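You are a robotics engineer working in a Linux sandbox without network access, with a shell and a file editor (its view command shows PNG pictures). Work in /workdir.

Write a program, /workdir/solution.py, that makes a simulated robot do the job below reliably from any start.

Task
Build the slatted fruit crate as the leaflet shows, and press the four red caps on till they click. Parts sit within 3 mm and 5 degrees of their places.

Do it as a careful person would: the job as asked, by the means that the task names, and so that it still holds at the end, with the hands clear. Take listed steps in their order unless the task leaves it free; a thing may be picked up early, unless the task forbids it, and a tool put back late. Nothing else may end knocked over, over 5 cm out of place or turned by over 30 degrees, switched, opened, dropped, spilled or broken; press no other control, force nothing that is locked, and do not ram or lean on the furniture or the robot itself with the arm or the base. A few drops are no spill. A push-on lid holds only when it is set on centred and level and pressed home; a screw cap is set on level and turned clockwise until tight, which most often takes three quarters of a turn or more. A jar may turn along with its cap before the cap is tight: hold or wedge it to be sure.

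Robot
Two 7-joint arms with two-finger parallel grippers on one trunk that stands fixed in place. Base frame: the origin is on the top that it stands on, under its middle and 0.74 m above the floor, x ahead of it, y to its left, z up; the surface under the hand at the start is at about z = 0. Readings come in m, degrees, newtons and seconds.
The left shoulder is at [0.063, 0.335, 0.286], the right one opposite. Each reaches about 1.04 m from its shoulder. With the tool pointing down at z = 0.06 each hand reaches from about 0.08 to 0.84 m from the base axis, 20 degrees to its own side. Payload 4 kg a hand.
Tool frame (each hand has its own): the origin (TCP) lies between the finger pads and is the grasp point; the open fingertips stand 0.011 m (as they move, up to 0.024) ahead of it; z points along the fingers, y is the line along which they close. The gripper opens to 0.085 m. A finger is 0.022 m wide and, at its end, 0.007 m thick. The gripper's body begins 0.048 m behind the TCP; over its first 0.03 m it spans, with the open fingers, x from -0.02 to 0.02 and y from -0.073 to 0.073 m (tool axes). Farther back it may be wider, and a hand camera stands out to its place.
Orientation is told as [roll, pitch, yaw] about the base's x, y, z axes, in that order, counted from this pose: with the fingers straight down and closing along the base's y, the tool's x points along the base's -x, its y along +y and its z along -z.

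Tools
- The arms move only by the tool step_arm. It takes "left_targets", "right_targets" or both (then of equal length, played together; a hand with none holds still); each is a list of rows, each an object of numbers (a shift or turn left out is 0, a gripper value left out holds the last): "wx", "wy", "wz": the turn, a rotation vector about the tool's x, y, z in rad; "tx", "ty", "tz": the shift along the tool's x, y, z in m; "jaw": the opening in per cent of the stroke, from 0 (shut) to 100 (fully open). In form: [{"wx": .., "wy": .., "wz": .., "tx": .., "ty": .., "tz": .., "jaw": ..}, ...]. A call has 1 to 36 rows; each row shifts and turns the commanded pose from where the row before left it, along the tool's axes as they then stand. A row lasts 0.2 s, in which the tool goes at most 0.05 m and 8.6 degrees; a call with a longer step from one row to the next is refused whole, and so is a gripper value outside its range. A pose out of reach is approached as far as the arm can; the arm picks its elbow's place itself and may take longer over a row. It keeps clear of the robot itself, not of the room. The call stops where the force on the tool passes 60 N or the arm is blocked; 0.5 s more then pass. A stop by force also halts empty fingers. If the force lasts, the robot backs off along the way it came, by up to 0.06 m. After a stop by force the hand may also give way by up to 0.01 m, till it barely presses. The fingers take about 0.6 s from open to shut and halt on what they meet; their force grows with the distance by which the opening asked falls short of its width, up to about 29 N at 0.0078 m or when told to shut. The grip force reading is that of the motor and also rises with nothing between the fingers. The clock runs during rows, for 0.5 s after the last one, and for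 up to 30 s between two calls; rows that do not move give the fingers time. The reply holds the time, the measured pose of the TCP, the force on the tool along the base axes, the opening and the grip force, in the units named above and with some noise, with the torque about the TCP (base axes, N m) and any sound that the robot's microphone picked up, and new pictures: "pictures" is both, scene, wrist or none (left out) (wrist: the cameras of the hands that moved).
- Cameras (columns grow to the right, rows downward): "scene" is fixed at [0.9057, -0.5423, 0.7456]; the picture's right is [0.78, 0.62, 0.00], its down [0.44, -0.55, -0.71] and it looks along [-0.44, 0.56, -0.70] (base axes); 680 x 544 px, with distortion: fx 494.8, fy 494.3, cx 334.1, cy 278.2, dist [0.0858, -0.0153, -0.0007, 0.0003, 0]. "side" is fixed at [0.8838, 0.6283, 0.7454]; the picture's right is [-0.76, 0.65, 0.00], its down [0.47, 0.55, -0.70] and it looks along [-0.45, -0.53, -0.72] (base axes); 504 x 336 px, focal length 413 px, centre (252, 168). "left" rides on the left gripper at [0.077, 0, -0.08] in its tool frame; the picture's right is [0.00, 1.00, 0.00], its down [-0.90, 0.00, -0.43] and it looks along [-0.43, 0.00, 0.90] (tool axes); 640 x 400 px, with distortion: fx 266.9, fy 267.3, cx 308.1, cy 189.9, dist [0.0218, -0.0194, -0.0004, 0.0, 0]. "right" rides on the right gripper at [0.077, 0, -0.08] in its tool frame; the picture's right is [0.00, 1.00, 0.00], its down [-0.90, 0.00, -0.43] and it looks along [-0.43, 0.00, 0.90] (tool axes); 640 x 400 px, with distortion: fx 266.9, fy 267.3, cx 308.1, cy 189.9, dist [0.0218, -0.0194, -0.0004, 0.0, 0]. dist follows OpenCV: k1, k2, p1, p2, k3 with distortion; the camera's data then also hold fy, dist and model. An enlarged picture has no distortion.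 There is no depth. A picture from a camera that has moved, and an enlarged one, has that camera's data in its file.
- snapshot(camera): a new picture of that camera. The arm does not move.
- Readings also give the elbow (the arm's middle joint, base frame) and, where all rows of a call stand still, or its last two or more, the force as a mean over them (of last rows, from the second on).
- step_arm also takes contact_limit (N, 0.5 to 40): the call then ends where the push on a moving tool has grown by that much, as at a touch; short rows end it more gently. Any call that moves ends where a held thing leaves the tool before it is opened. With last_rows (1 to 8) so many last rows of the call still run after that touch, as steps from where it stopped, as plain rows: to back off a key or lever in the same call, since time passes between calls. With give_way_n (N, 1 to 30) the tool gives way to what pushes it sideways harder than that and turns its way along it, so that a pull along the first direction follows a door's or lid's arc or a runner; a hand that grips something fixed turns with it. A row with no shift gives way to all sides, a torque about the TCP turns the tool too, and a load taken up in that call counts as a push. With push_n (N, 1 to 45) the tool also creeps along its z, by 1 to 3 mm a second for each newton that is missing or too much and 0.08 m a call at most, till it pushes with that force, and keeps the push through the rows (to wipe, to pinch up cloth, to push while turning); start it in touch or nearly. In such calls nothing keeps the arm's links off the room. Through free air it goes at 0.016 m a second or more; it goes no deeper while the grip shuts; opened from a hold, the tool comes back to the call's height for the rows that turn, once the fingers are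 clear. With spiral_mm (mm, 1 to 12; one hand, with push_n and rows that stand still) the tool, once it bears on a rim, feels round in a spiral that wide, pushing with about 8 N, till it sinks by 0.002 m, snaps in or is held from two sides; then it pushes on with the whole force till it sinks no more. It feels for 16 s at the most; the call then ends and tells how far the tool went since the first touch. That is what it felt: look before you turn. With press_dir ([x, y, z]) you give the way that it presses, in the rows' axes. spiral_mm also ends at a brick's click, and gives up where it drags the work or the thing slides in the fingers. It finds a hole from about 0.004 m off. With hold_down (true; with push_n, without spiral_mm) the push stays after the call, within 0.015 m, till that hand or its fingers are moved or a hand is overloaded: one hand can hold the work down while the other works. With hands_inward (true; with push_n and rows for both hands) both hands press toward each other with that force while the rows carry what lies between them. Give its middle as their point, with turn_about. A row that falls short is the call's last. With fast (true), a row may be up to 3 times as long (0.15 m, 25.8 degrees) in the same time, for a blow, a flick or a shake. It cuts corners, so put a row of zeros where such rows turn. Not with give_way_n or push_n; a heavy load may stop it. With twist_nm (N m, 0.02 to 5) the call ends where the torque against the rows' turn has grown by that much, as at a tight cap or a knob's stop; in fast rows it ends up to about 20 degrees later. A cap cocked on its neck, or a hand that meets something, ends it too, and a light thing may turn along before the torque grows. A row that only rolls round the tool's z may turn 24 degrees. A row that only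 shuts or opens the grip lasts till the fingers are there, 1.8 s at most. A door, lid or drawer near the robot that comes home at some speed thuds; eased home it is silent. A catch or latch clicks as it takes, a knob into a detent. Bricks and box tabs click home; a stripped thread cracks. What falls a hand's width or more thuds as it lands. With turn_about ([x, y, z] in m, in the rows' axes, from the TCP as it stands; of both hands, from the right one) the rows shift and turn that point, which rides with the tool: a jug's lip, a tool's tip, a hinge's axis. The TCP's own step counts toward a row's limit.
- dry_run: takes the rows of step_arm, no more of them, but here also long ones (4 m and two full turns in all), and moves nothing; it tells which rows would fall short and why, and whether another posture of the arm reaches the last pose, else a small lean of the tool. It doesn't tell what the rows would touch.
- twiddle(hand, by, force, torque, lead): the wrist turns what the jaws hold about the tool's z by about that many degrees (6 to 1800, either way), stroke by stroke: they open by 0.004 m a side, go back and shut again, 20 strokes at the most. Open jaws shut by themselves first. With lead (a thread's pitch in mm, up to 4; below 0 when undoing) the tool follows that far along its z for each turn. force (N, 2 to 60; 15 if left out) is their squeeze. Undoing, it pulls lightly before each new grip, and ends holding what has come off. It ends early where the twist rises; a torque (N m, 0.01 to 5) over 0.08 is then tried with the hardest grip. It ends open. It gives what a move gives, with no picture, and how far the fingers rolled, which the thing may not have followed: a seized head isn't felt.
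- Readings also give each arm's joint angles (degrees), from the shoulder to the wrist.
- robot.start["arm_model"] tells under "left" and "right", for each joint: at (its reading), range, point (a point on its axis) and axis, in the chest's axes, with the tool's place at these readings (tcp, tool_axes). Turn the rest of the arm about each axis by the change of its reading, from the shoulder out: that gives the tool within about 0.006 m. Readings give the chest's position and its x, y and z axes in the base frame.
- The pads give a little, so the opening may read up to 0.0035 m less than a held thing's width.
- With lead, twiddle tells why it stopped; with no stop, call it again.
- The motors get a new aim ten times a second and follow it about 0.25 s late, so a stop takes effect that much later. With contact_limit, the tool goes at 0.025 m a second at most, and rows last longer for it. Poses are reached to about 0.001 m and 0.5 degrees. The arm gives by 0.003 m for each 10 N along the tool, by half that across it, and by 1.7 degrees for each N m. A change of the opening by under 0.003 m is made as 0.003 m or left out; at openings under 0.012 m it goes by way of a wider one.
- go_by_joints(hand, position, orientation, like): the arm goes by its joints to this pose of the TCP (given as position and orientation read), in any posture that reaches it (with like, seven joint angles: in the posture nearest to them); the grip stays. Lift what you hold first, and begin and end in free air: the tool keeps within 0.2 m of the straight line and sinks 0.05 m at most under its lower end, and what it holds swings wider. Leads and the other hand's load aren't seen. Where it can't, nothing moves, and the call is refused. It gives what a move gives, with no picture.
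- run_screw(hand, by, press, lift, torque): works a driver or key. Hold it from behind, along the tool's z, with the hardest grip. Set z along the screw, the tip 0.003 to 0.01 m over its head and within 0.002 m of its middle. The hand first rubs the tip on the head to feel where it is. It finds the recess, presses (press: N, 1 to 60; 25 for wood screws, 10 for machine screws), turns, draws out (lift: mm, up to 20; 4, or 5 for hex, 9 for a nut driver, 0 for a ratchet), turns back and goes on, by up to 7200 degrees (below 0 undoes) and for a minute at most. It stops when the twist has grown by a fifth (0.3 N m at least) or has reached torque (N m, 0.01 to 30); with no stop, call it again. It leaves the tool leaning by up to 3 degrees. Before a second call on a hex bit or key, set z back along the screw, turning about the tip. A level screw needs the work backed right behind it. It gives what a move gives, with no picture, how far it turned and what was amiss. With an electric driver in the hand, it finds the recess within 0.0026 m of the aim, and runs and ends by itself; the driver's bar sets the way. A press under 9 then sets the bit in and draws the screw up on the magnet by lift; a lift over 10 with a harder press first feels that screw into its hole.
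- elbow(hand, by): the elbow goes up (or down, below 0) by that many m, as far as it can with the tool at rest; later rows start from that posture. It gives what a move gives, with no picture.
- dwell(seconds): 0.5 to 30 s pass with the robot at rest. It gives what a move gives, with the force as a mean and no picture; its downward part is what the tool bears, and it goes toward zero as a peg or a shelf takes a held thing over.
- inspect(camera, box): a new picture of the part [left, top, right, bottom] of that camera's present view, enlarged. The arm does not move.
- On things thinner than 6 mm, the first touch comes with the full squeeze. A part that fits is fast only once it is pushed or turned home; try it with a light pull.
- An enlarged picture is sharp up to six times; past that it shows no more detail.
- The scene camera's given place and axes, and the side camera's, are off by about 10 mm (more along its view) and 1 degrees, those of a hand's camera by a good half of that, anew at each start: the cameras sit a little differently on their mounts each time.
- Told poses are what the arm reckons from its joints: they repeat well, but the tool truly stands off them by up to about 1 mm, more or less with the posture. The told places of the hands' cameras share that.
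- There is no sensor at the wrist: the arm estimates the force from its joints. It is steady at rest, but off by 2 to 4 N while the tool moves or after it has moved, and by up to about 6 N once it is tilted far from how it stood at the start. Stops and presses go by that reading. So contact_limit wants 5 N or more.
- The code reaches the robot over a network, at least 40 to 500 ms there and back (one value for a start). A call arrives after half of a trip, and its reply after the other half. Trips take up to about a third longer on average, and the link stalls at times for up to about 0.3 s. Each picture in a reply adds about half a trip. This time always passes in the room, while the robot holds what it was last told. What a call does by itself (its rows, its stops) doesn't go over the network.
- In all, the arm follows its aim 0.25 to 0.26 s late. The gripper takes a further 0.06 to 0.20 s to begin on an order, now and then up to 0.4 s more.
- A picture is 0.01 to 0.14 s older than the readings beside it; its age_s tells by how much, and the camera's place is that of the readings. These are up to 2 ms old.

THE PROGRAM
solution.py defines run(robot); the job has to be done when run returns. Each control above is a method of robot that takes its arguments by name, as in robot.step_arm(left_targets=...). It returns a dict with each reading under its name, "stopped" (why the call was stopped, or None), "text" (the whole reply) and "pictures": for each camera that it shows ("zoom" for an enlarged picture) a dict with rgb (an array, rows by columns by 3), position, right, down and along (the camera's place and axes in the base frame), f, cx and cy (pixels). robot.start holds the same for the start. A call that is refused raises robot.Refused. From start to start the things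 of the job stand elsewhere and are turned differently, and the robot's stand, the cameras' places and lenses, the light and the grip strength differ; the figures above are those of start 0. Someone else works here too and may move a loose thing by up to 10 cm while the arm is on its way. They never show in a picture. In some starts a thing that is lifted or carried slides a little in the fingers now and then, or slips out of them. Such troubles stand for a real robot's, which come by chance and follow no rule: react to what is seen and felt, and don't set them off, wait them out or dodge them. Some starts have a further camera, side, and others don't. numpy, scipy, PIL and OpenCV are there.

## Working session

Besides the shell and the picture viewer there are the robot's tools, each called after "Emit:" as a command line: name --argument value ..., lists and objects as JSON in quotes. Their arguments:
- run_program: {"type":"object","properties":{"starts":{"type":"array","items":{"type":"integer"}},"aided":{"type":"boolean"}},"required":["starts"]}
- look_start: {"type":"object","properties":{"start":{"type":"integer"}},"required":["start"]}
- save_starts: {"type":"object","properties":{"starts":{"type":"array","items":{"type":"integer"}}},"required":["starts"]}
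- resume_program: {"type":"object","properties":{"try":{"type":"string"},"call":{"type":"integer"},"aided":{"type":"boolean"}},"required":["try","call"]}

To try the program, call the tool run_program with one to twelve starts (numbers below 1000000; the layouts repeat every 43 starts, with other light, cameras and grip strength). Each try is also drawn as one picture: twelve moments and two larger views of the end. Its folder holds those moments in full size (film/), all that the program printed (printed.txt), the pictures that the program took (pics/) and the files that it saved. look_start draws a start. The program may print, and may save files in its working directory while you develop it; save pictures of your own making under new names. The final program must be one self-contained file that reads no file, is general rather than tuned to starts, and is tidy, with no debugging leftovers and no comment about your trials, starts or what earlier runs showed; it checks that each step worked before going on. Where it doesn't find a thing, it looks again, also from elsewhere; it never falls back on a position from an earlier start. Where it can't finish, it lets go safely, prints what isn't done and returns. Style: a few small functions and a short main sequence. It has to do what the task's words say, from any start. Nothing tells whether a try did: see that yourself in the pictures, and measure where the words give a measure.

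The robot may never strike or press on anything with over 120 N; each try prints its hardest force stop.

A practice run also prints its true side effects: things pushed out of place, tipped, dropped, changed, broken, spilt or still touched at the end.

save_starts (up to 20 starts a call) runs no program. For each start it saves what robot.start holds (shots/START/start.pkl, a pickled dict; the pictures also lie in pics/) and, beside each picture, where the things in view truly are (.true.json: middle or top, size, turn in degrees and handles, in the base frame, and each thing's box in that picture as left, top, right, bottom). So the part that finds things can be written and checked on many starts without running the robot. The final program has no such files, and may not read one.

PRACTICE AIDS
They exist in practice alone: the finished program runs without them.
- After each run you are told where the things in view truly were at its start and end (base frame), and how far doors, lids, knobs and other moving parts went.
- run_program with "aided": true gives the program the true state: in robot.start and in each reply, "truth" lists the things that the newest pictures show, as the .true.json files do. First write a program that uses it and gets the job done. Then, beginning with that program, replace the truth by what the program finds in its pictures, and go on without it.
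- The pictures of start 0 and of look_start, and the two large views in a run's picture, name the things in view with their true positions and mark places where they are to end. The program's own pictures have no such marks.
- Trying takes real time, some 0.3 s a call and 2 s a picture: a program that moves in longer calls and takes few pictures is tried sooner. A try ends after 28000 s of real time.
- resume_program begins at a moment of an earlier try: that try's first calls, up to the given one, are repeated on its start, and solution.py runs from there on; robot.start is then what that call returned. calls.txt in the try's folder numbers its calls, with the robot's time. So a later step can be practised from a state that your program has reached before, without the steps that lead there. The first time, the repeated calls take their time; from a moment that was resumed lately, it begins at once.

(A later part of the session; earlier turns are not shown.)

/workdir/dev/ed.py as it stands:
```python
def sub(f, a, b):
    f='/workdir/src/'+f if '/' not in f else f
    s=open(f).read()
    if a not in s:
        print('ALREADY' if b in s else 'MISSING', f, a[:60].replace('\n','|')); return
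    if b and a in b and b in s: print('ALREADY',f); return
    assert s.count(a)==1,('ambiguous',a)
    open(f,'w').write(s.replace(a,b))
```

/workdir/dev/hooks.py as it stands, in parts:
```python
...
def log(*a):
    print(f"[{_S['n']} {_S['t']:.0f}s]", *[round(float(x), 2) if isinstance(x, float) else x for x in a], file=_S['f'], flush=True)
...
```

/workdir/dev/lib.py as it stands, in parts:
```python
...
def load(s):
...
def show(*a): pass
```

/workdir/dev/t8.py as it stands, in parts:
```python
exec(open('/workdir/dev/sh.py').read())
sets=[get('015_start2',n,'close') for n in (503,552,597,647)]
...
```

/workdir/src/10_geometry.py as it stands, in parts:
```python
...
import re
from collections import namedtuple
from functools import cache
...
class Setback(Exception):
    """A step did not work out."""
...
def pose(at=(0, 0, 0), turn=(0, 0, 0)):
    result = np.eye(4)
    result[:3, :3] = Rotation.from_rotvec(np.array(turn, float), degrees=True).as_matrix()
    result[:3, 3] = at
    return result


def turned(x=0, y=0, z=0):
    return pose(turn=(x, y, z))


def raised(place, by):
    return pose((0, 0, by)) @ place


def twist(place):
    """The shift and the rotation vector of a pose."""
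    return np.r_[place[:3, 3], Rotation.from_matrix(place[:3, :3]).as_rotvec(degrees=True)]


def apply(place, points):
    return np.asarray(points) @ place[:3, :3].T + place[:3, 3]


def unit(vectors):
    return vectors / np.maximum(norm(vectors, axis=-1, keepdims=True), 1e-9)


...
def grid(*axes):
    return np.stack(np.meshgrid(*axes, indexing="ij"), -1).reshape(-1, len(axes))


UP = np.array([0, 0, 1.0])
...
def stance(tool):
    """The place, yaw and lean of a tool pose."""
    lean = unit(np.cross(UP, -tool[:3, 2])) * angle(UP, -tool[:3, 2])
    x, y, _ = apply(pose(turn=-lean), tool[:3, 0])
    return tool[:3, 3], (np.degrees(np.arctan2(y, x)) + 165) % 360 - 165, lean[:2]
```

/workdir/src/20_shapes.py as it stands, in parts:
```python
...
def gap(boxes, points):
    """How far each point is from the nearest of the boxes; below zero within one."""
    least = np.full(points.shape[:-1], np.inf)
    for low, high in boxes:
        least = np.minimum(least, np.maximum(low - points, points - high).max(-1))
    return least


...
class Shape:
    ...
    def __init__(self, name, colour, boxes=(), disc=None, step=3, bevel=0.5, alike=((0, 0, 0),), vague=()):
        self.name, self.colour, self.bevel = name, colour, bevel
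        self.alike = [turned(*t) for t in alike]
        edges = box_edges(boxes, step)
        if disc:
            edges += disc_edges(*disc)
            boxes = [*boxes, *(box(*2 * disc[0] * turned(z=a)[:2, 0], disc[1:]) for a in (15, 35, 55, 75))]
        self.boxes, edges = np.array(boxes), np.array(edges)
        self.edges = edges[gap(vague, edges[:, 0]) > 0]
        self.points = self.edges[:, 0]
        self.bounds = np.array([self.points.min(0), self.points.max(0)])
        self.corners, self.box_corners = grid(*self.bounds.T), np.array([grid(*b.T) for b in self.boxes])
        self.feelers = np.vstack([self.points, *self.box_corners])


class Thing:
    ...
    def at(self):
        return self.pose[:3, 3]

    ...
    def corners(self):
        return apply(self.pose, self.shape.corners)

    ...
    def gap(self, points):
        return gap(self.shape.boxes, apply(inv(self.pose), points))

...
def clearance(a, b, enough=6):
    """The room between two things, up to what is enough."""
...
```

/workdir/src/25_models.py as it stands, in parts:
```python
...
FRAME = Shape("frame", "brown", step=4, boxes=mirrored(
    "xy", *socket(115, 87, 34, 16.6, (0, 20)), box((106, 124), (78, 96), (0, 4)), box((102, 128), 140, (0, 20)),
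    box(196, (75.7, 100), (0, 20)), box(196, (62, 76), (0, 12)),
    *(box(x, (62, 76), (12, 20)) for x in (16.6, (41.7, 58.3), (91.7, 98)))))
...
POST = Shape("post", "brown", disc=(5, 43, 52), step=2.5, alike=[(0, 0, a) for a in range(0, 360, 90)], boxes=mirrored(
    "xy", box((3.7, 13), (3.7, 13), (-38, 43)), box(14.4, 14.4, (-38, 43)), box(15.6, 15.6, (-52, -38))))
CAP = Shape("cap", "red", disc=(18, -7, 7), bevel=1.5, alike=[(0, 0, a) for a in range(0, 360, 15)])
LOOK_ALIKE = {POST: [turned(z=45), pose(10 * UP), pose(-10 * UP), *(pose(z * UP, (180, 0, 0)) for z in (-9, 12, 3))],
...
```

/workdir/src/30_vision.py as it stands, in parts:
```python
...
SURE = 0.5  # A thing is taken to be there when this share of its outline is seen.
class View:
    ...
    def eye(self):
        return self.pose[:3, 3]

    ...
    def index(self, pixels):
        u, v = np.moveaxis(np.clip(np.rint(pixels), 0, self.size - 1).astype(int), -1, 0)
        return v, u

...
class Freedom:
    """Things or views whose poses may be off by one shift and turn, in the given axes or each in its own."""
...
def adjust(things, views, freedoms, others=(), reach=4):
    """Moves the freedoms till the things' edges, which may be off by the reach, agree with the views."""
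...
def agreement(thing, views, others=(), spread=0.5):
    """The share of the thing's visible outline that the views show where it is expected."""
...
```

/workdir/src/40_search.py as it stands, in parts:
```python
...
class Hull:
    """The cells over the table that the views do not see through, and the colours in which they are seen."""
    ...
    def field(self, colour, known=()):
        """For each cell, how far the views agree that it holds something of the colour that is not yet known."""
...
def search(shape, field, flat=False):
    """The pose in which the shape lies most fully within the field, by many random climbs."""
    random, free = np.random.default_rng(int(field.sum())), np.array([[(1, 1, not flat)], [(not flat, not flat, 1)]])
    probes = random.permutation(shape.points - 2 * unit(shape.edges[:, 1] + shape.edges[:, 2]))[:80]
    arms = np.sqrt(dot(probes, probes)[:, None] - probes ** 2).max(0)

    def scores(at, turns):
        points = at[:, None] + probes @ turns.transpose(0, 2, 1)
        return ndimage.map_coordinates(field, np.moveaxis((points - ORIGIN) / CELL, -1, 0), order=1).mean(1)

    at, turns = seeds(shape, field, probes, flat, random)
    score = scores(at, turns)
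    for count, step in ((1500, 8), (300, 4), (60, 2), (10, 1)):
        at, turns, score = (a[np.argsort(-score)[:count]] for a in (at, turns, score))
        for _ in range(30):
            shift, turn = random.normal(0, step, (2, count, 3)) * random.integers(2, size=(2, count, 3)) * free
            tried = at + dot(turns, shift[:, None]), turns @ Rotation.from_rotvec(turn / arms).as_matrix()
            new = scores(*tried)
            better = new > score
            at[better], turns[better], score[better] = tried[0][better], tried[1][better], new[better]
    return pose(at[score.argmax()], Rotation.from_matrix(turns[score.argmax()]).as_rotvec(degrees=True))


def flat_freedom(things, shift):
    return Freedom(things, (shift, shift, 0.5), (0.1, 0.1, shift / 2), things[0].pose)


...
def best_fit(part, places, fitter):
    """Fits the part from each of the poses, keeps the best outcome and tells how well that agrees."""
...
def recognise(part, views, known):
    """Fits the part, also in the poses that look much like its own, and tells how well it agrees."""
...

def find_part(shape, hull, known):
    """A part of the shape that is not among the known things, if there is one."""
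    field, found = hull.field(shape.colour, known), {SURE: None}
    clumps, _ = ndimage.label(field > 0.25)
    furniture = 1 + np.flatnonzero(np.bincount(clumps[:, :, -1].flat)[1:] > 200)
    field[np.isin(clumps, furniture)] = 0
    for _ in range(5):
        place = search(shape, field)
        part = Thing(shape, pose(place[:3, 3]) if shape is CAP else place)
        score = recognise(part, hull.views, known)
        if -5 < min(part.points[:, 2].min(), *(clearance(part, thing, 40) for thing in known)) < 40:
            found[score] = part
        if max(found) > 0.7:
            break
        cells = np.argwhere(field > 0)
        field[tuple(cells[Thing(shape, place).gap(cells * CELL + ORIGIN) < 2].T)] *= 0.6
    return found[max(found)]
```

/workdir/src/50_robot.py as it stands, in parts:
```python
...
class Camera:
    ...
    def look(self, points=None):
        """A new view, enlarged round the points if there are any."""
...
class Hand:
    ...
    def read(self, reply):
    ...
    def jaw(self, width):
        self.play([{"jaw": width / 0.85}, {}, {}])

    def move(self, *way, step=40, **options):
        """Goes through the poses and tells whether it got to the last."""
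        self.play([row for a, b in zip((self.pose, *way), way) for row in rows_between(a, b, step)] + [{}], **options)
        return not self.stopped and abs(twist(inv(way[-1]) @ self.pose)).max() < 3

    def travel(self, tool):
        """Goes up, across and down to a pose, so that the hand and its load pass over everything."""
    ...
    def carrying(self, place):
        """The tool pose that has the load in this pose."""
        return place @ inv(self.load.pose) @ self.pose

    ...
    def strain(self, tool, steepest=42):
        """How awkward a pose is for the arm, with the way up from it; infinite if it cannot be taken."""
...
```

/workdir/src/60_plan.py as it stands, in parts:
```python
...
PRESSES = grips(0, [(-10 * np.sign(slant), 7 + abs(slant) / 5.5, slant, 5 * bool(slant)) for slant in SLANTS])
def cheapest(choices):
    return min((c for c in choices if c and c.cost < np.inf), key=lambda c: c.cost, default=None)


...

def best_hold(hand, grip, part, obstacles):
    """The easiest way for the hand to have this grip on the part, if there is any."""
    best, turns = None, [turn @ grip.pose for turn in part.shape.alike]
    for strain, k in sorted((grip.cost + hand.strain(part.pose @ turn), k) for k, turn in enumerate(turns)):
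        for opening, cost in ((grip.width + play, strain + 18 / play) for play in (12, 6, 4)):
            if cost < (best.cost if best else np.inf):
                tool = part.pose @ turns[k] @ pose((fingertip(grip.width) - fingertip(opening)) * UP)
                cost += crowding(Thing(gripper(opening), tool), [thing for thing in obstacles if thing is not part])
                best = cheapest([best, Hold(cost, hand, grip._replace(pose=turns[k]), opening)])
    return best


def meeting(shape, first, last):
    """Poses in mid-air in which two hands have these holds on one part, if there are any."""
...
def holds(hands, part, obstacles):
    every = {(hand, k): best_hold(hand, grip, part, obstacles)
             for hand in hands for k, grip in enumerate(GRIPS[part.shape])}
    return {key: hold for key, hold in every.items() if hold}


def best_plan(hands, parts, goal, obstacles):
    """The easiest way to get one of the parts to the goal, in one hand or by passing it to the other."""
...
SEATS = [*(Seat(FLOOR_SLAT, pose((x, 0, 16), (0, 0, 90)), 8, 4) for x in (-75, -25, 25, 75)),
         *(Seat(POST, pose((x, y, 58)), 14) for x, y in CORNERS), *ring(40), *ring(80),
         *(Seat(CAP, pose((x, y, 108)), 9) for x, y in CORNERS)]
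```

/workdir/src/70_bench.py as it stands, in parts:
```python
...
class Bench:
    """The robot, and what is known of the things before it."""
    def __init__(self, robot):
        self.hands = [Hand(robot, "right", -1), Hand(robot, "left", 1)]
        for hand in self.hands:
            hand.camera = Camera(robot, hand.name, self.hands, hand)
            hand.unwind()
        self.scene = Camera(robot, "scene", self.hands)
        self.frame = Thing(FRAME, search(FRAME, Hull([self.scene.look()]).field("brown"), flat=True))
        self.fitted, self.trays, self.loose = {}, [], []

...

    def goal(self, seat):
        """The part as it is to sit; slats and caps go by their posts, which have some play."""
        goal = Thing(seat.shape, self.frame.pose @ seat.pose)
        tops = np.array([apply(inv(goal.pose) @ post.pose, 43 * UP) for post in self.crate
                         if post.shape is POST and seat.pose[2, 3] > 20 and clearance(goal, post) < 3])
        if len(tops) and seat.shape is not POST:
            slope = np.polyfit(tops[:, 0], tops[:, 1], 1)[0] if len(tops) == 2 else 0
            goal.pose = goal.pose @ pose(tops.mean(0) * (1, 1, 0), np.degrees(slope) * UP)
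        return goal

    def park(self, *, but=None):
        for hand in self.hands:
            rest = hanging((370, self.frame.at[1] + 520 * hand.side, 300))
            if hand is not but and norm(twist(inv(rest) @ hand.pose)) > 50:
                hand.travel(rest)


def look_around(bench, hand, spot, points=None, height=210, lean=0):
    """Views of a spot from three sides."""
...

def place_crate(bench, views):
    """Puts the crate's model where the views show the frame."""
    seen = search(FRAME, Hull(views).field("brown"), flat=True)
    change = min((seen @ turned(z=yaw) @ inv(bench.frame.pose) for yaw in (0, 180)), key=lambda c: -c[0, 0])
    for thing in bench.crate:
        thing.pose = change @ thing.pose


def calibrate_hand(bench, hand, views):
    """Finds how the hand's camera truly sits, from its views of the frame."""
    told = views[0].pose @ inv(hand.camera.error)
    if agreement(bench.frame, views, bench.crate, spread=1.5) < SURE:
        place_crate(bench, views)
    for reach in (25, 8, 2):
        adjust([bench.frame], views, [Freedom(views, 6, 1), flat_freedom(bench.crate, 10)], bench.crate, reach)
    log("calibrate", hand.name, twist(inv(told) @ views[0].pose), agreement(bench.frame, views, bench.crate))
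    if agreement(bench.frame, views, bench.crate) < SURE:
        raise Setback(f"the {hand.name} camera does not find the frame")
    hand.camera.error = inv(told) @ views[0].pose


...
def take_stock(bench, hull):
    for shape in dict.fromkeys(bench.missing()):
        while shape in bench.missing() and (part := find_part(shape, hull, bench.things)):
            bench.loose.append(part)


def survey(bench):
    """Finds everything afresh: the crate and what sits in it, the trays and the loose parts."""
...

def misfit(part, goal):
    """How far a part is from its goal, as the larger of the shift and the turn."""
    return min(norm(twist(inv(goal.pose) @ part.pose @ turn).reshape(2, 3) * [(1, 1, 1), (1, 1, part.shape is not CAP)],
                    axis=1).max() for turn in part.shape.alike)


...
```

```bash
cd /workdir && cat > src/80_work.py <<'EOF'
# ---------------------------------------------------------------- handling parts

SLIDES = [pose(), pose(16 * UP), *(pose((x, 0, z), (0, swivel, 0)) for x, z, swivel in 8 * np.r_[np.eye(3), -np.eye(3)])]
AIMS = 0.6 * np.array([(0, 0), (0, 0), (1, 0), (-1, 0), (0, 1), (0, -1), (1, 1), (-1, -1), (1, -1), (-1, 1)])


def measure_load(hand, views, others=()):
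    """Fits the part in the hand, which can slide and swivel between the pads, but hardly across them."""
    part, pads = hand.load, hand.pose @ pose(12 * UP)

    def fitter():
        adjust([part], views, [Freedom([part], (5, 0.5, 5), (0.4, 5, 0.2), pads)], others, reach=6)
        return agreement(part, views, others)

    return best_fit(part, [pads @ slide @ inv(pads) @ part.pose for slide in SLIDES], fitter)


def grasp(bench, part, hold):
    hand = hold.hand
    hand.jaw(hold.opening)
    hand.travel(part.pose @ hold.grip.pose @ pose(-45 * UP))
    view = hand.camera.look(part.corners)
    adjust([part], [view], [Freedom([part], (2, 2, 0.1), 0.01, view.pose)], bench.things)
    log("grasp", part.shape.name, part.at, agreement(part, [view], bench.things))
    show("grasp", [view], [part], bench.things)
    if agreement(part, [view], bench.things, spread=1) < 0.35:
        raise Setback(f"the {part.shape.name} is no longer where it was")
    tool = part.pose @ hold.grip.pose
    if not hand.move(tool, step=3, contact_limit=8):
        hand.move(hand.pose @ pose(-1.5 * UP))
    if norm(hand.pose[:3, 3] - tool[:3, 3]) > 5:
        raise Setback(f"the fingers are blocked on their way to the {part.shape.name}")
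    hand.jaw(0)
    if abs(hand.width - hold.grip.width) > 3:
        hand.jaw(hold.opening)
        raise Setback(f"the fingers missed the {part.shape.name}")
    hand.load, hand.hold, part.pose = part, hold, hand.pose @ inv(hold.grip.pose)


def pick_up(bench, part, hold):
    bench.park(but=hold.hand)
    grasp(bench, part, hold)
    if not hold.hand.move(raised(hold.hand.pose, 30), step=4, contact_limit=10):
        release(hold.hand)
        raise Setback(f"the {part.shape.name} is caught on something")


def release(hand):
    hand.load = None
    hand.jaw(hand.hold.opening)
    hand.move(hand.pose @ pose(-45 * UP), step=8)


def pass_over(bench, plan):
    giver, taker = plan.first.hand, plan.last.hand
    giver.travel(plan.meeting[0])
    taker.jaw(plan.last.grip.width + 14)
    taker.travel(plan.meeting[1] @ pose(-80 * UP))
    views = [hand.camera.look(plan.part.corners) for hand in (giver, taker)]
    measure_load(giver, views)
    show("pass", views, [plan.part])
    grip = plan.last.grip._replace(pose=plan.first.grip.pose @ inv(plan.meeting[0]) @ plan.meeting[1])
    grasp(bench, plan.part, plan.last._replace(grip=grip, opening=grip.width + 14))
    release(giver)


def lower(hand, by, step, **options):
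    """Lowers the hand, and tells how much of the way is left."""
    aim = raised(hand.pose, -by)
    hand.move(aim, step=step, **options)
    log("lower", by, twist(inv(aim) @ hand.pose)[:3], hand.force)
    return hand.pose[2, 3] - aim[2, 3]


def set_down(bench, hand):
    """Puts the part in the hand down, turned as it is, on a free spot of the table."""
    part, (low, high) = hand.load, bench.extent
    spots = grid(np.arange(low[0] + 90, high[0] - 20, 30), np.arange(low[1] - 180, high[1] + 110, 30), [0])
    shifts = [pose(spot - (*part.at[:2], part.points[:, 2].min())) for spot in spots]

    def room(shift):
        return min(clearance(Thing(part.shape, shift @ part.pose), thing, 70) for thing in bench.things if thing is not part)

    shift = min(shifts, key=lambda shift: hand.strain(shift @ hand.pose, 70) - room(shift))
    log("set_down", part.shape.name, (shift @ part.pose)[:3, 3], room(shift))
    bench.park(but=hand)
    hand.travel(raised(shift @ hand.pose, 20))
    lower(hand, 21, 1.5, contact_limit=5)
    release(hand)


def sight(bench, hand, seat):
    """Measures the part in the hand against the crate, from the hand's camera and from the scene camera."""
    part, goal = hand.load, bench.goal(seat)
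    points = np.r_[part.corners, apply(raised(goal.pose, seat.depth), grid(*(seat.shape.bounds.T + (-20, 20))))]
    views = [hand.camera.look(points), bench.scene.look(points)]
    posts = [Freedom([post], (0.2, 0.2, 0.05), 0.2) for post in bench.crate if post.shape is POST]
    adjust(bench.crate, views, [flat_freedom(bench.crate, 1), Freedom(views[1:], (2, 2, 0.5), 0.01), *posts], bench.things, 3)
    score = measure_load(hand, views, bench.things)
    log("sight", part.shape.name, "slip", twist(inv(hand.pose) @ part.pose @ hand.hold.grip.pose), np.array([agreement(t, [v], bench.things) for t in (part, bench.frame) for v in views]))
    show("sight", views, [part, *bench.crate], bench.things)
    if max(agreement(thing, views, bench.things) for thing in bench.crate) < SURE:
        find_crate(bench, look_around(bench, hand, bench.frame.at, height=230))
        return False
    return score > 0.4


def line_up(hand, place):
    """The arm lands a little differently each time: lands again till the load is well over its place."""
    for tries in range(1, 20):
        off = hand.load.corners - apply(place, hand.load.shape.corners)
        off = off[hand.load.corners[:, 2] < hand.load.at[2], :2]
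        log("line_up", round(norm(off, axis=1).max(), 2), twist(inv(place) @ hand.load.pose))
        if norm(off, axis=1).max() < 0.25 + 0.02 * tries:
            break
        tool = hand.pose @ pose(*twist(inv(hand.pose) @ hand.carrying(place)).reshape(2, 3) / tries)
        askew = np.ptp(off, axis=0).max() > 0.35
        hand.move(raised(tool, 4) @ pose((2, 2, 0), 0.8 * askew * UP), tool)


def insert(bench, hand, seat, turn):
    """Sets the part in the hand into its seat; turn is the way round that it is to sit."""
    def place(height, aim=(0, 0)):
        return pose((*aim, height)) @ bench.goal(seat).pose @ turn

    for aim in AIMS:
        hand.travel(hand.carrying(place(seat.depth + 25)))
        if not sight(bench, hand, seat):
            continue
        hand.move(hand.carrying(place(seat.depth + 25)), hand.carrying(place(seat.depth + 3)), step=4, contact_limit=10)
        if not sight(bench, hand, seat):
            continue
        line_up(hand, place(seat.depth + 3, aim))
        if lower(hand, 7, 1, contact_limit=6) < 1.5:
            if seat.drop or lower(hand, hand.load.at[2] - place(-1)[2, 3], 2, contact_limit=10) < 3.5:
                return
        log("RETRY")
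    raise Setback(f"the {seat.shape.name} does not go into its seat")


EOF
cat > src/90_job.py <<'EOF'
# ---------------------------------------------------------------- the job

def examine(bench, hand, part):
    """Measures a loose part from close by."""
    views = look_around(bench, hand, part.at, apply(part.pose, grid(*(part.shape.bounds.T + (-15, 15)))))
    score = recognise(part, views, bench.things)
    show("close", views, [part], bench.things)
    if score < SURE:
        raise Setback(f"the {part.shape.name} is no longer where it was")


def make_room(bench, goal, parts):
    """Puts aside the loose part that is closest to the goal or to the parts, or else one of these."""
    def distance(thing):
        return min(30 if thing is other else clearance(thing, other, 40) for other in (goal, *parts))

    for thing in sorted(bench.loose, key=distance)[:6]:
        if hold := cheapest(holds(bench.hands, thing, bench.obstacles).values()):
            log("MAKE ROOM", thing.shape.name, thing.at, distance(thing))
            pick_up(bench, thing, hold)
            set_down(bench, hold.hand)
            examine(bench, hold.hand, thing)
            return
    raise Setback(f"there is no way to get a {goal.shape.name} to its seat")


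def fit_part(bench, number):
    seat = SEATS[number]
    goal = Thing(seat.shape, raised(bench.goal(seat).pose, seat.drop))
    in_the_way = lying_over(goal, bench.loose, 3)
    parts = [part for part in in_the_way or bench.loose if part.shape is seat.shape]
    plan = best_plan(bench.hands, [part for part in parts if not lying_over(part, bench.loose)], goal, bench.obstacles)
    if plan:
        examine(bench, plan.first.hand, plan.part)
        plan = best_plan(bench.hands, [plan.part], goal, bench.obstacles)
    if not plan:
        make_room(bench, goal, parts)
        return
    log("plan", number, plan.cost, [(h.hand.name, h.opening, *stance(t.pose @ h.grip.pose)) for h, t in ((plan.first, plan.part), (plan.last, goal))])
    pick_up(bench, plan.part, plan.first)
    if plan.meeting:
        pass_over(bench, plan)
    hand = plan.last.hand
    hand.clicked = False
    bench.park(but=hand)
    insert(bench, hand, seat, plan.last.grip.pose @ inv(hand.hold.grip.pose))
    hand.hold = plan.last
    release(hand)
    bench.loose.remove(plan.part)
    bench.fitted[number], bench.clicked[number] = bench.goal(seat), hand.clicked
    look_over_crate(bench, hand)


def press_cap(bench, number):
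    """Presses a cap with the shut fingers, harder and harder till it clicks."""
    cap = bench.fitted[number]
    hold = cheapest(best_hold(hand, grip, cap, bench.obstacles) for hand in bench.hands for grip in PRESSES)
    if not hold:
        raise Setback("a cap is out of reach")
    hand = hold.hand
    hand.clicked = False
    bench.park(but=hand)
    hand.jaw(0)
    hand.travel(raised(cap.pose @ hold.grip.pose, 10))
    if lower(hand, 16, 1, contact_limit=6) > 3:
        for _ in range(20):
            if not hand.clicked and hand.force[2] < 50:
                lower(hand, 3, 1)
    bench.clicked[number] = hand.clicked
    hand.move(raised(hand.pose, 60), step=8)
    look_over_crate(bench, hand)
    if not hand.clicked:
        raise Setback("a cap does not click")


def look_over_crate(bench, hand):
    views = look_around(bench, hand, bench.frame.at, np.vstack([thing.corners for thing in bench.crate]), height=230)
    before = bench.crate
    check_crate(bench, views)
    show("check", views, before, bench.things)
    for part in set(before) - set(bench.crate):
        raise Setback(f"a {part.shape.name} is not in its seat")


def build(bench):
    """Empties the hands, finds everything, and takes the steps that are left in the leaflet's order."""
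    for hand in bench.hands:
        if hand.load:
            set_down(bench, hand)
    survey(bench)
    for _ in range(2 * len(SEATS)):
        for number in bench.undone()[:1]:
            (press_cap if number in bench.fitted else fit_part)(bench, number)


def run(robot):
    bench, setbacks = Bench(robot), Counter()
    while bench.undone() and max(setbacks.values(), default=0) < PATIENCE:
        try:
            build(bench)
        except (Setback, robot.Refused) as setback:
            log("caught", setback)
        setbacks[len(bench.undone())] += 1
    bench.park()
    log("DONE" if not bench.undone() else "UNDONE", bench.undone())


PATIENCE = 5
EOF
python3 - <<'EOF'
import sys; sys.path.insert(0,'/workdir/dev')
from ed import sub
sub('10_geometry.py','import namedtuple','import Counter, namedtuple')
sub('25_models.py','disc=(18, -7, 7)','disc=(17.7, -7, 7)')
sub('20_shapes.py','''        self.points = self.edges[:, 0]
''','''        self.points = self.edges[:, 0]
        self.inner = self.points - 2 * unit(self.edges[:, 1] + self.edges[:, 2])
''')
sub('40_search.py','shape.points - 2 * unit(shape.edges[:, 1] + shape.edges[:, 2])','shape.inner')
sub('40_search.py','''        if -5 < min(part.points[:, 2].min(), *(clearance(part, thing, 40) for thing in known)) < 40:
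''','''        if can_be(part, known):
''')
sub('40_search.py','''def find_part(''','''def can_be(part, known):
    """Whether the part neither floats in the air nor lies within a known thing."""
    within = max(np.mean(thing.gap(apply(part.pose, part.shape.inner)) < 0) for thing in known)
    return within < 0.2 and min(part.points[:, 2].min(), *(clearance(part, thing, 40) for thing in known)) < 40


def find_part(''')
sub('60_plan.py','''def best_hold(''','''def lying_over(thing, others, margin=-2):
    """The others that the thing would meet on its way straight up."""
    way = [Thing(thing.shape, raised(thing.pose, height)) for height in range(4, 100, 6)]
    return [other for other in others if other is not thing and min(clearance(at, other) for at in way) < margin]


def best_hold(''')
sub('70_bench.py','''        self.fitted, self.trays, self.loose = {}, [], []''','''        self.fitted, self.clicked, self.trays, self.loose = {}, {}, [], []''')
sub('70_bench.py','''    def goal(self''','''    def undone(self):
        return [number for number, seat in enumerate(SEATS)
                if number not in self.fitted or (seat.shape is CAP and not self.clicked.get(number))]

    def goal(self''')
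s=open('/workdir/src/70_bench.py').read()
a=s.index('def place_crate'); b=s.index('    for reach in (25, 8, 2):\n        adjust([bench.frame]')
if a>0: s=s[:a]+'''def find_crate(bench, views):
    """Brings the crate's model to where the views show the frame."""
    if agreement(bench.frame, views, bench.things, spread=1.5) < SURE:
        seen = search(FRAME, Hull(views).field("brown"), flat=True)
        change = min((seen @ turned(z=yaw) @ inv(bench.frame.pose) for yaw in (0, 180)), key=lambda c: -c[0, 0])
        log("crate moved", twist(change))
        for thing in bench.crate:
            thing.pose = change @ thing.pose
    adjust([bench.frame], views, [flat_freedom(bench.crate, 8)], bench.things, reach=8)


def calibrate_hand(bench, hand, views):
    """Finds how the hand's camera truly sits, from its views of the frame."""
    told = views[0].pose @ inv(hand.camera.error)
    find_crate(bench, views)
'''+s[b:]
s=s[:s.index('def misfit')]+'''def sits(bench, part, seat):
    """Whether the part is within what is allowed of the seat."""
    offs = [twist(inv(bench.frame.pose @ seat.pose) @ part.pose @ turn) for turn in part.shape.alike]
    turns = slice(3, 5 if part.shape is CAP else 6)
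    return part.shape is seat.shape and any(norm(off[:3]) < 2.7 and norm(off[turns]) < 4.5 for off in offs)


def check_crate(bench, views):
    """Measures the crate; a part that is not seen in its seat no longer counts as fitted."""
    find_crate(bench, views)
    for number, part in list(bench.fitted.items()):
        adjust([part], views, [Freedom([part], 1, 1)], bench.things)
        log("check", number, agreement(part, views, bench.things), twist(inv(bench.frame.pose @ SEATS[number].pose) @ part.pose))
        if agreement(part, views, bench.things) < 0.3 or not sits(bench, part, SEATS[number]):
            del bench.fitted[number]


'''
open('/workdir/src/70_bench.py','w').write(s)
sub('70_bench.py','''            bench.loose.append(part)
''','''            if seats := [number for number, seat in enumerate(SEATS) if sits(bench, part, seat)]:
                bench.fitted[seats[0]] = bench.goal(SEATS[seats[0]])
            else:
                bench.loose.append(part)
''')
EOF
./mk; ./L 015_start2 123 147 | grep -v check;  ./L 015_start2 680 | grep check; ./L 015_start2 50 70 xxx
```

```text
[123] recognise post 0.93 [638.72 155.78 21.44] [0.97 0.25 0. ]
[123] plan 6 22.71 [('left', 38, ([662.89, 162.09, 37.49]), 14.61, ([-0.02, -0.06])), ('right', 38, ([574.89, -149.39, 98.73]), -4.41, ([-0.1 , -0.06]))]
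[127] grasp post [638.2 155.63 21.67] 0.93
[129] jaw left 25.9 [0.1 0.3 1.4]
[138] grasp post [501.1 -1.55 253.56] 0.69
[140] jaw right 25.9 [-1.7 -1.4 0.2]
[147] sight post slip [-0.47 0.03 4.5 0.05 -0.13 -0.03] frame [466.94 -52.49 0.25 -0.09 -0.07 -4.42] [0.81 0.88 0.94 0.97]
[687] check 4 0.64 0.92 [0.35 0.27 0.02]
[687] check 5 0.78 0.6 [0.37 0.2 -0.43]
[687] check 6 0.75 0.65 [0.39 0.44 0.28]
[687] check 7 0.68 0.52 [0.4 -0.04 -0.21]
[687] check 8 0.96 1.25 [0.48 -0.95 0.65]
[687] check 9 0.98 1.35 [0.64 -0.68 0.22]
[687] check 10 0.99 0.88 [0.53 0.16 0.69]
[687] check 11 0.99 1.41 [1.22 -0.27 -0.64]
[687] check 12 0.9 0.96 [-0.41 -0.75 0.44]
[687] check 13 0.88 1.63 [-0.5 -1.24 -0.1 ]
[687] check 14 0.88 1.12 [0.78 0.23 0.77]
[687] check 15 0.85 0.61 [0.48 -0.23 -0.29]
[687] check 16 0.95 0.96 [0.33 0.69 0.57]
[687] check 17 0.94 0.89 [0.51 0.41 -0.59]
[687] check 18 0.95 0.89 [0.4 0.75 0.28]
[687] check 19 0.94 0.79 [0.37 0.46 -0.52]
[50] sight post slip [0.26 0.13 0.59 -0.09 -0.22 0.02] frame [465.86 -53.38 0.78 -0.11 -0.06 -4.5 ] [0.84 0.92 0.97 0.99]
[50] line_up 0.61 [-0.01 0.39 -1.04 0.02 0.48 -0.02]
[51] line_up 0.91 [0.26 -0.7 -0.04 -0.08 -0.22 -0.03]
[52] line_up 0.38 [0.03 -0.22 0.46 -0.08 -0.22 -0.03]
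[53] line_up 0.56 [0.04 -0.42 0.06 -0.08 -0.22 -0.03]
[54] line_up 0.52 [0.13 -0.31 0.26 -0.08 -0.22 -0.03]
[55] line_up 1.05 [0.37 -0.8 -0.04 -0.08 -0.22 -0.03]
[56] line_up 0.8 [0.35 -0.5 0.26 -0.08 -0.22 -0.03]
[57] line_up 0.68 [0.42 -0.19 -0.04 -0.08 -0.22 -0.03]
[58] line_up 0.68 [0.4 0.31 0.36 0.32 0.08 -0.02]
[59] line_up 0.74 [0.49 0.32 -0.24 0.32 0.08 -0.02]
[60] line_up 1.14 [0.36 0.81 0.56 0.32 0.08 -0.02]
[61] line_up 1.23 [0.35 0.91 -0.14 0.32 0.08 -0.02]
[62] line_up 1.38 [0.13 1.09 -0.14 0.32 0.08 -0.02]
[63] line_up 0.89 [0.57 0.52 -0.24 -0.08 -0.22 -0.03]
[64] line_up 1.01 [0.79 0.24 0.26 -0.08 -0.22 -0.03]
[65] line_up 0.78 [0.36 0.61 0.36 -0.08 -0.22 -0.03]
[66] line_up 0.92 [0.35 0.81 0.06 -0.08 -0.22 -0.03]
[67] line_up 0.8 [0.47 0.52 0.26 -0.08 -0.22 -0.03]
[68] line_up 0.76 [0.48 0.42 0.26 -0.08 -0.22 -0.03]
[70] lower 7 [-0.2 0.02 -0. 0.1 -0.1 -0. ] [-0.5 -0.5 0.1]
```

```bash
cd /workdir && python3 - <<'EOF'
import sys; sys.path.insert(0,'/workdir/dev')
from ed import sub
sub('80_work.py','''        tool = hand.pose @ pose(*twist(inv(hand.pose) @ hand.carrying(place)).reshape(2, 3) / tries)
        askew = np.ptp(off, axis=0).max() > 0.35
        hand.move(raised(tool, 4) @ pose((2, 2, 0), 0.8 * askew * UP), tool)
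''','''        askew = np.ptp(off, axis=0).max() > 0.3 + 0.02 * tries
        tool = pose((*-0.6 * off.mean(0), 0)) @ hand.pose
        tool[:3, :3] = turned(z=0.6 * askew * twist(place @ inv(hand.load.pose))[5])[:3, :3] @ tool[:3, :3]
        hand.move(raised(tool, 4) @ pose((2, 2, 0), askew * UP), tool)
''')
EOF
./mk
```

```text
(no output)
```

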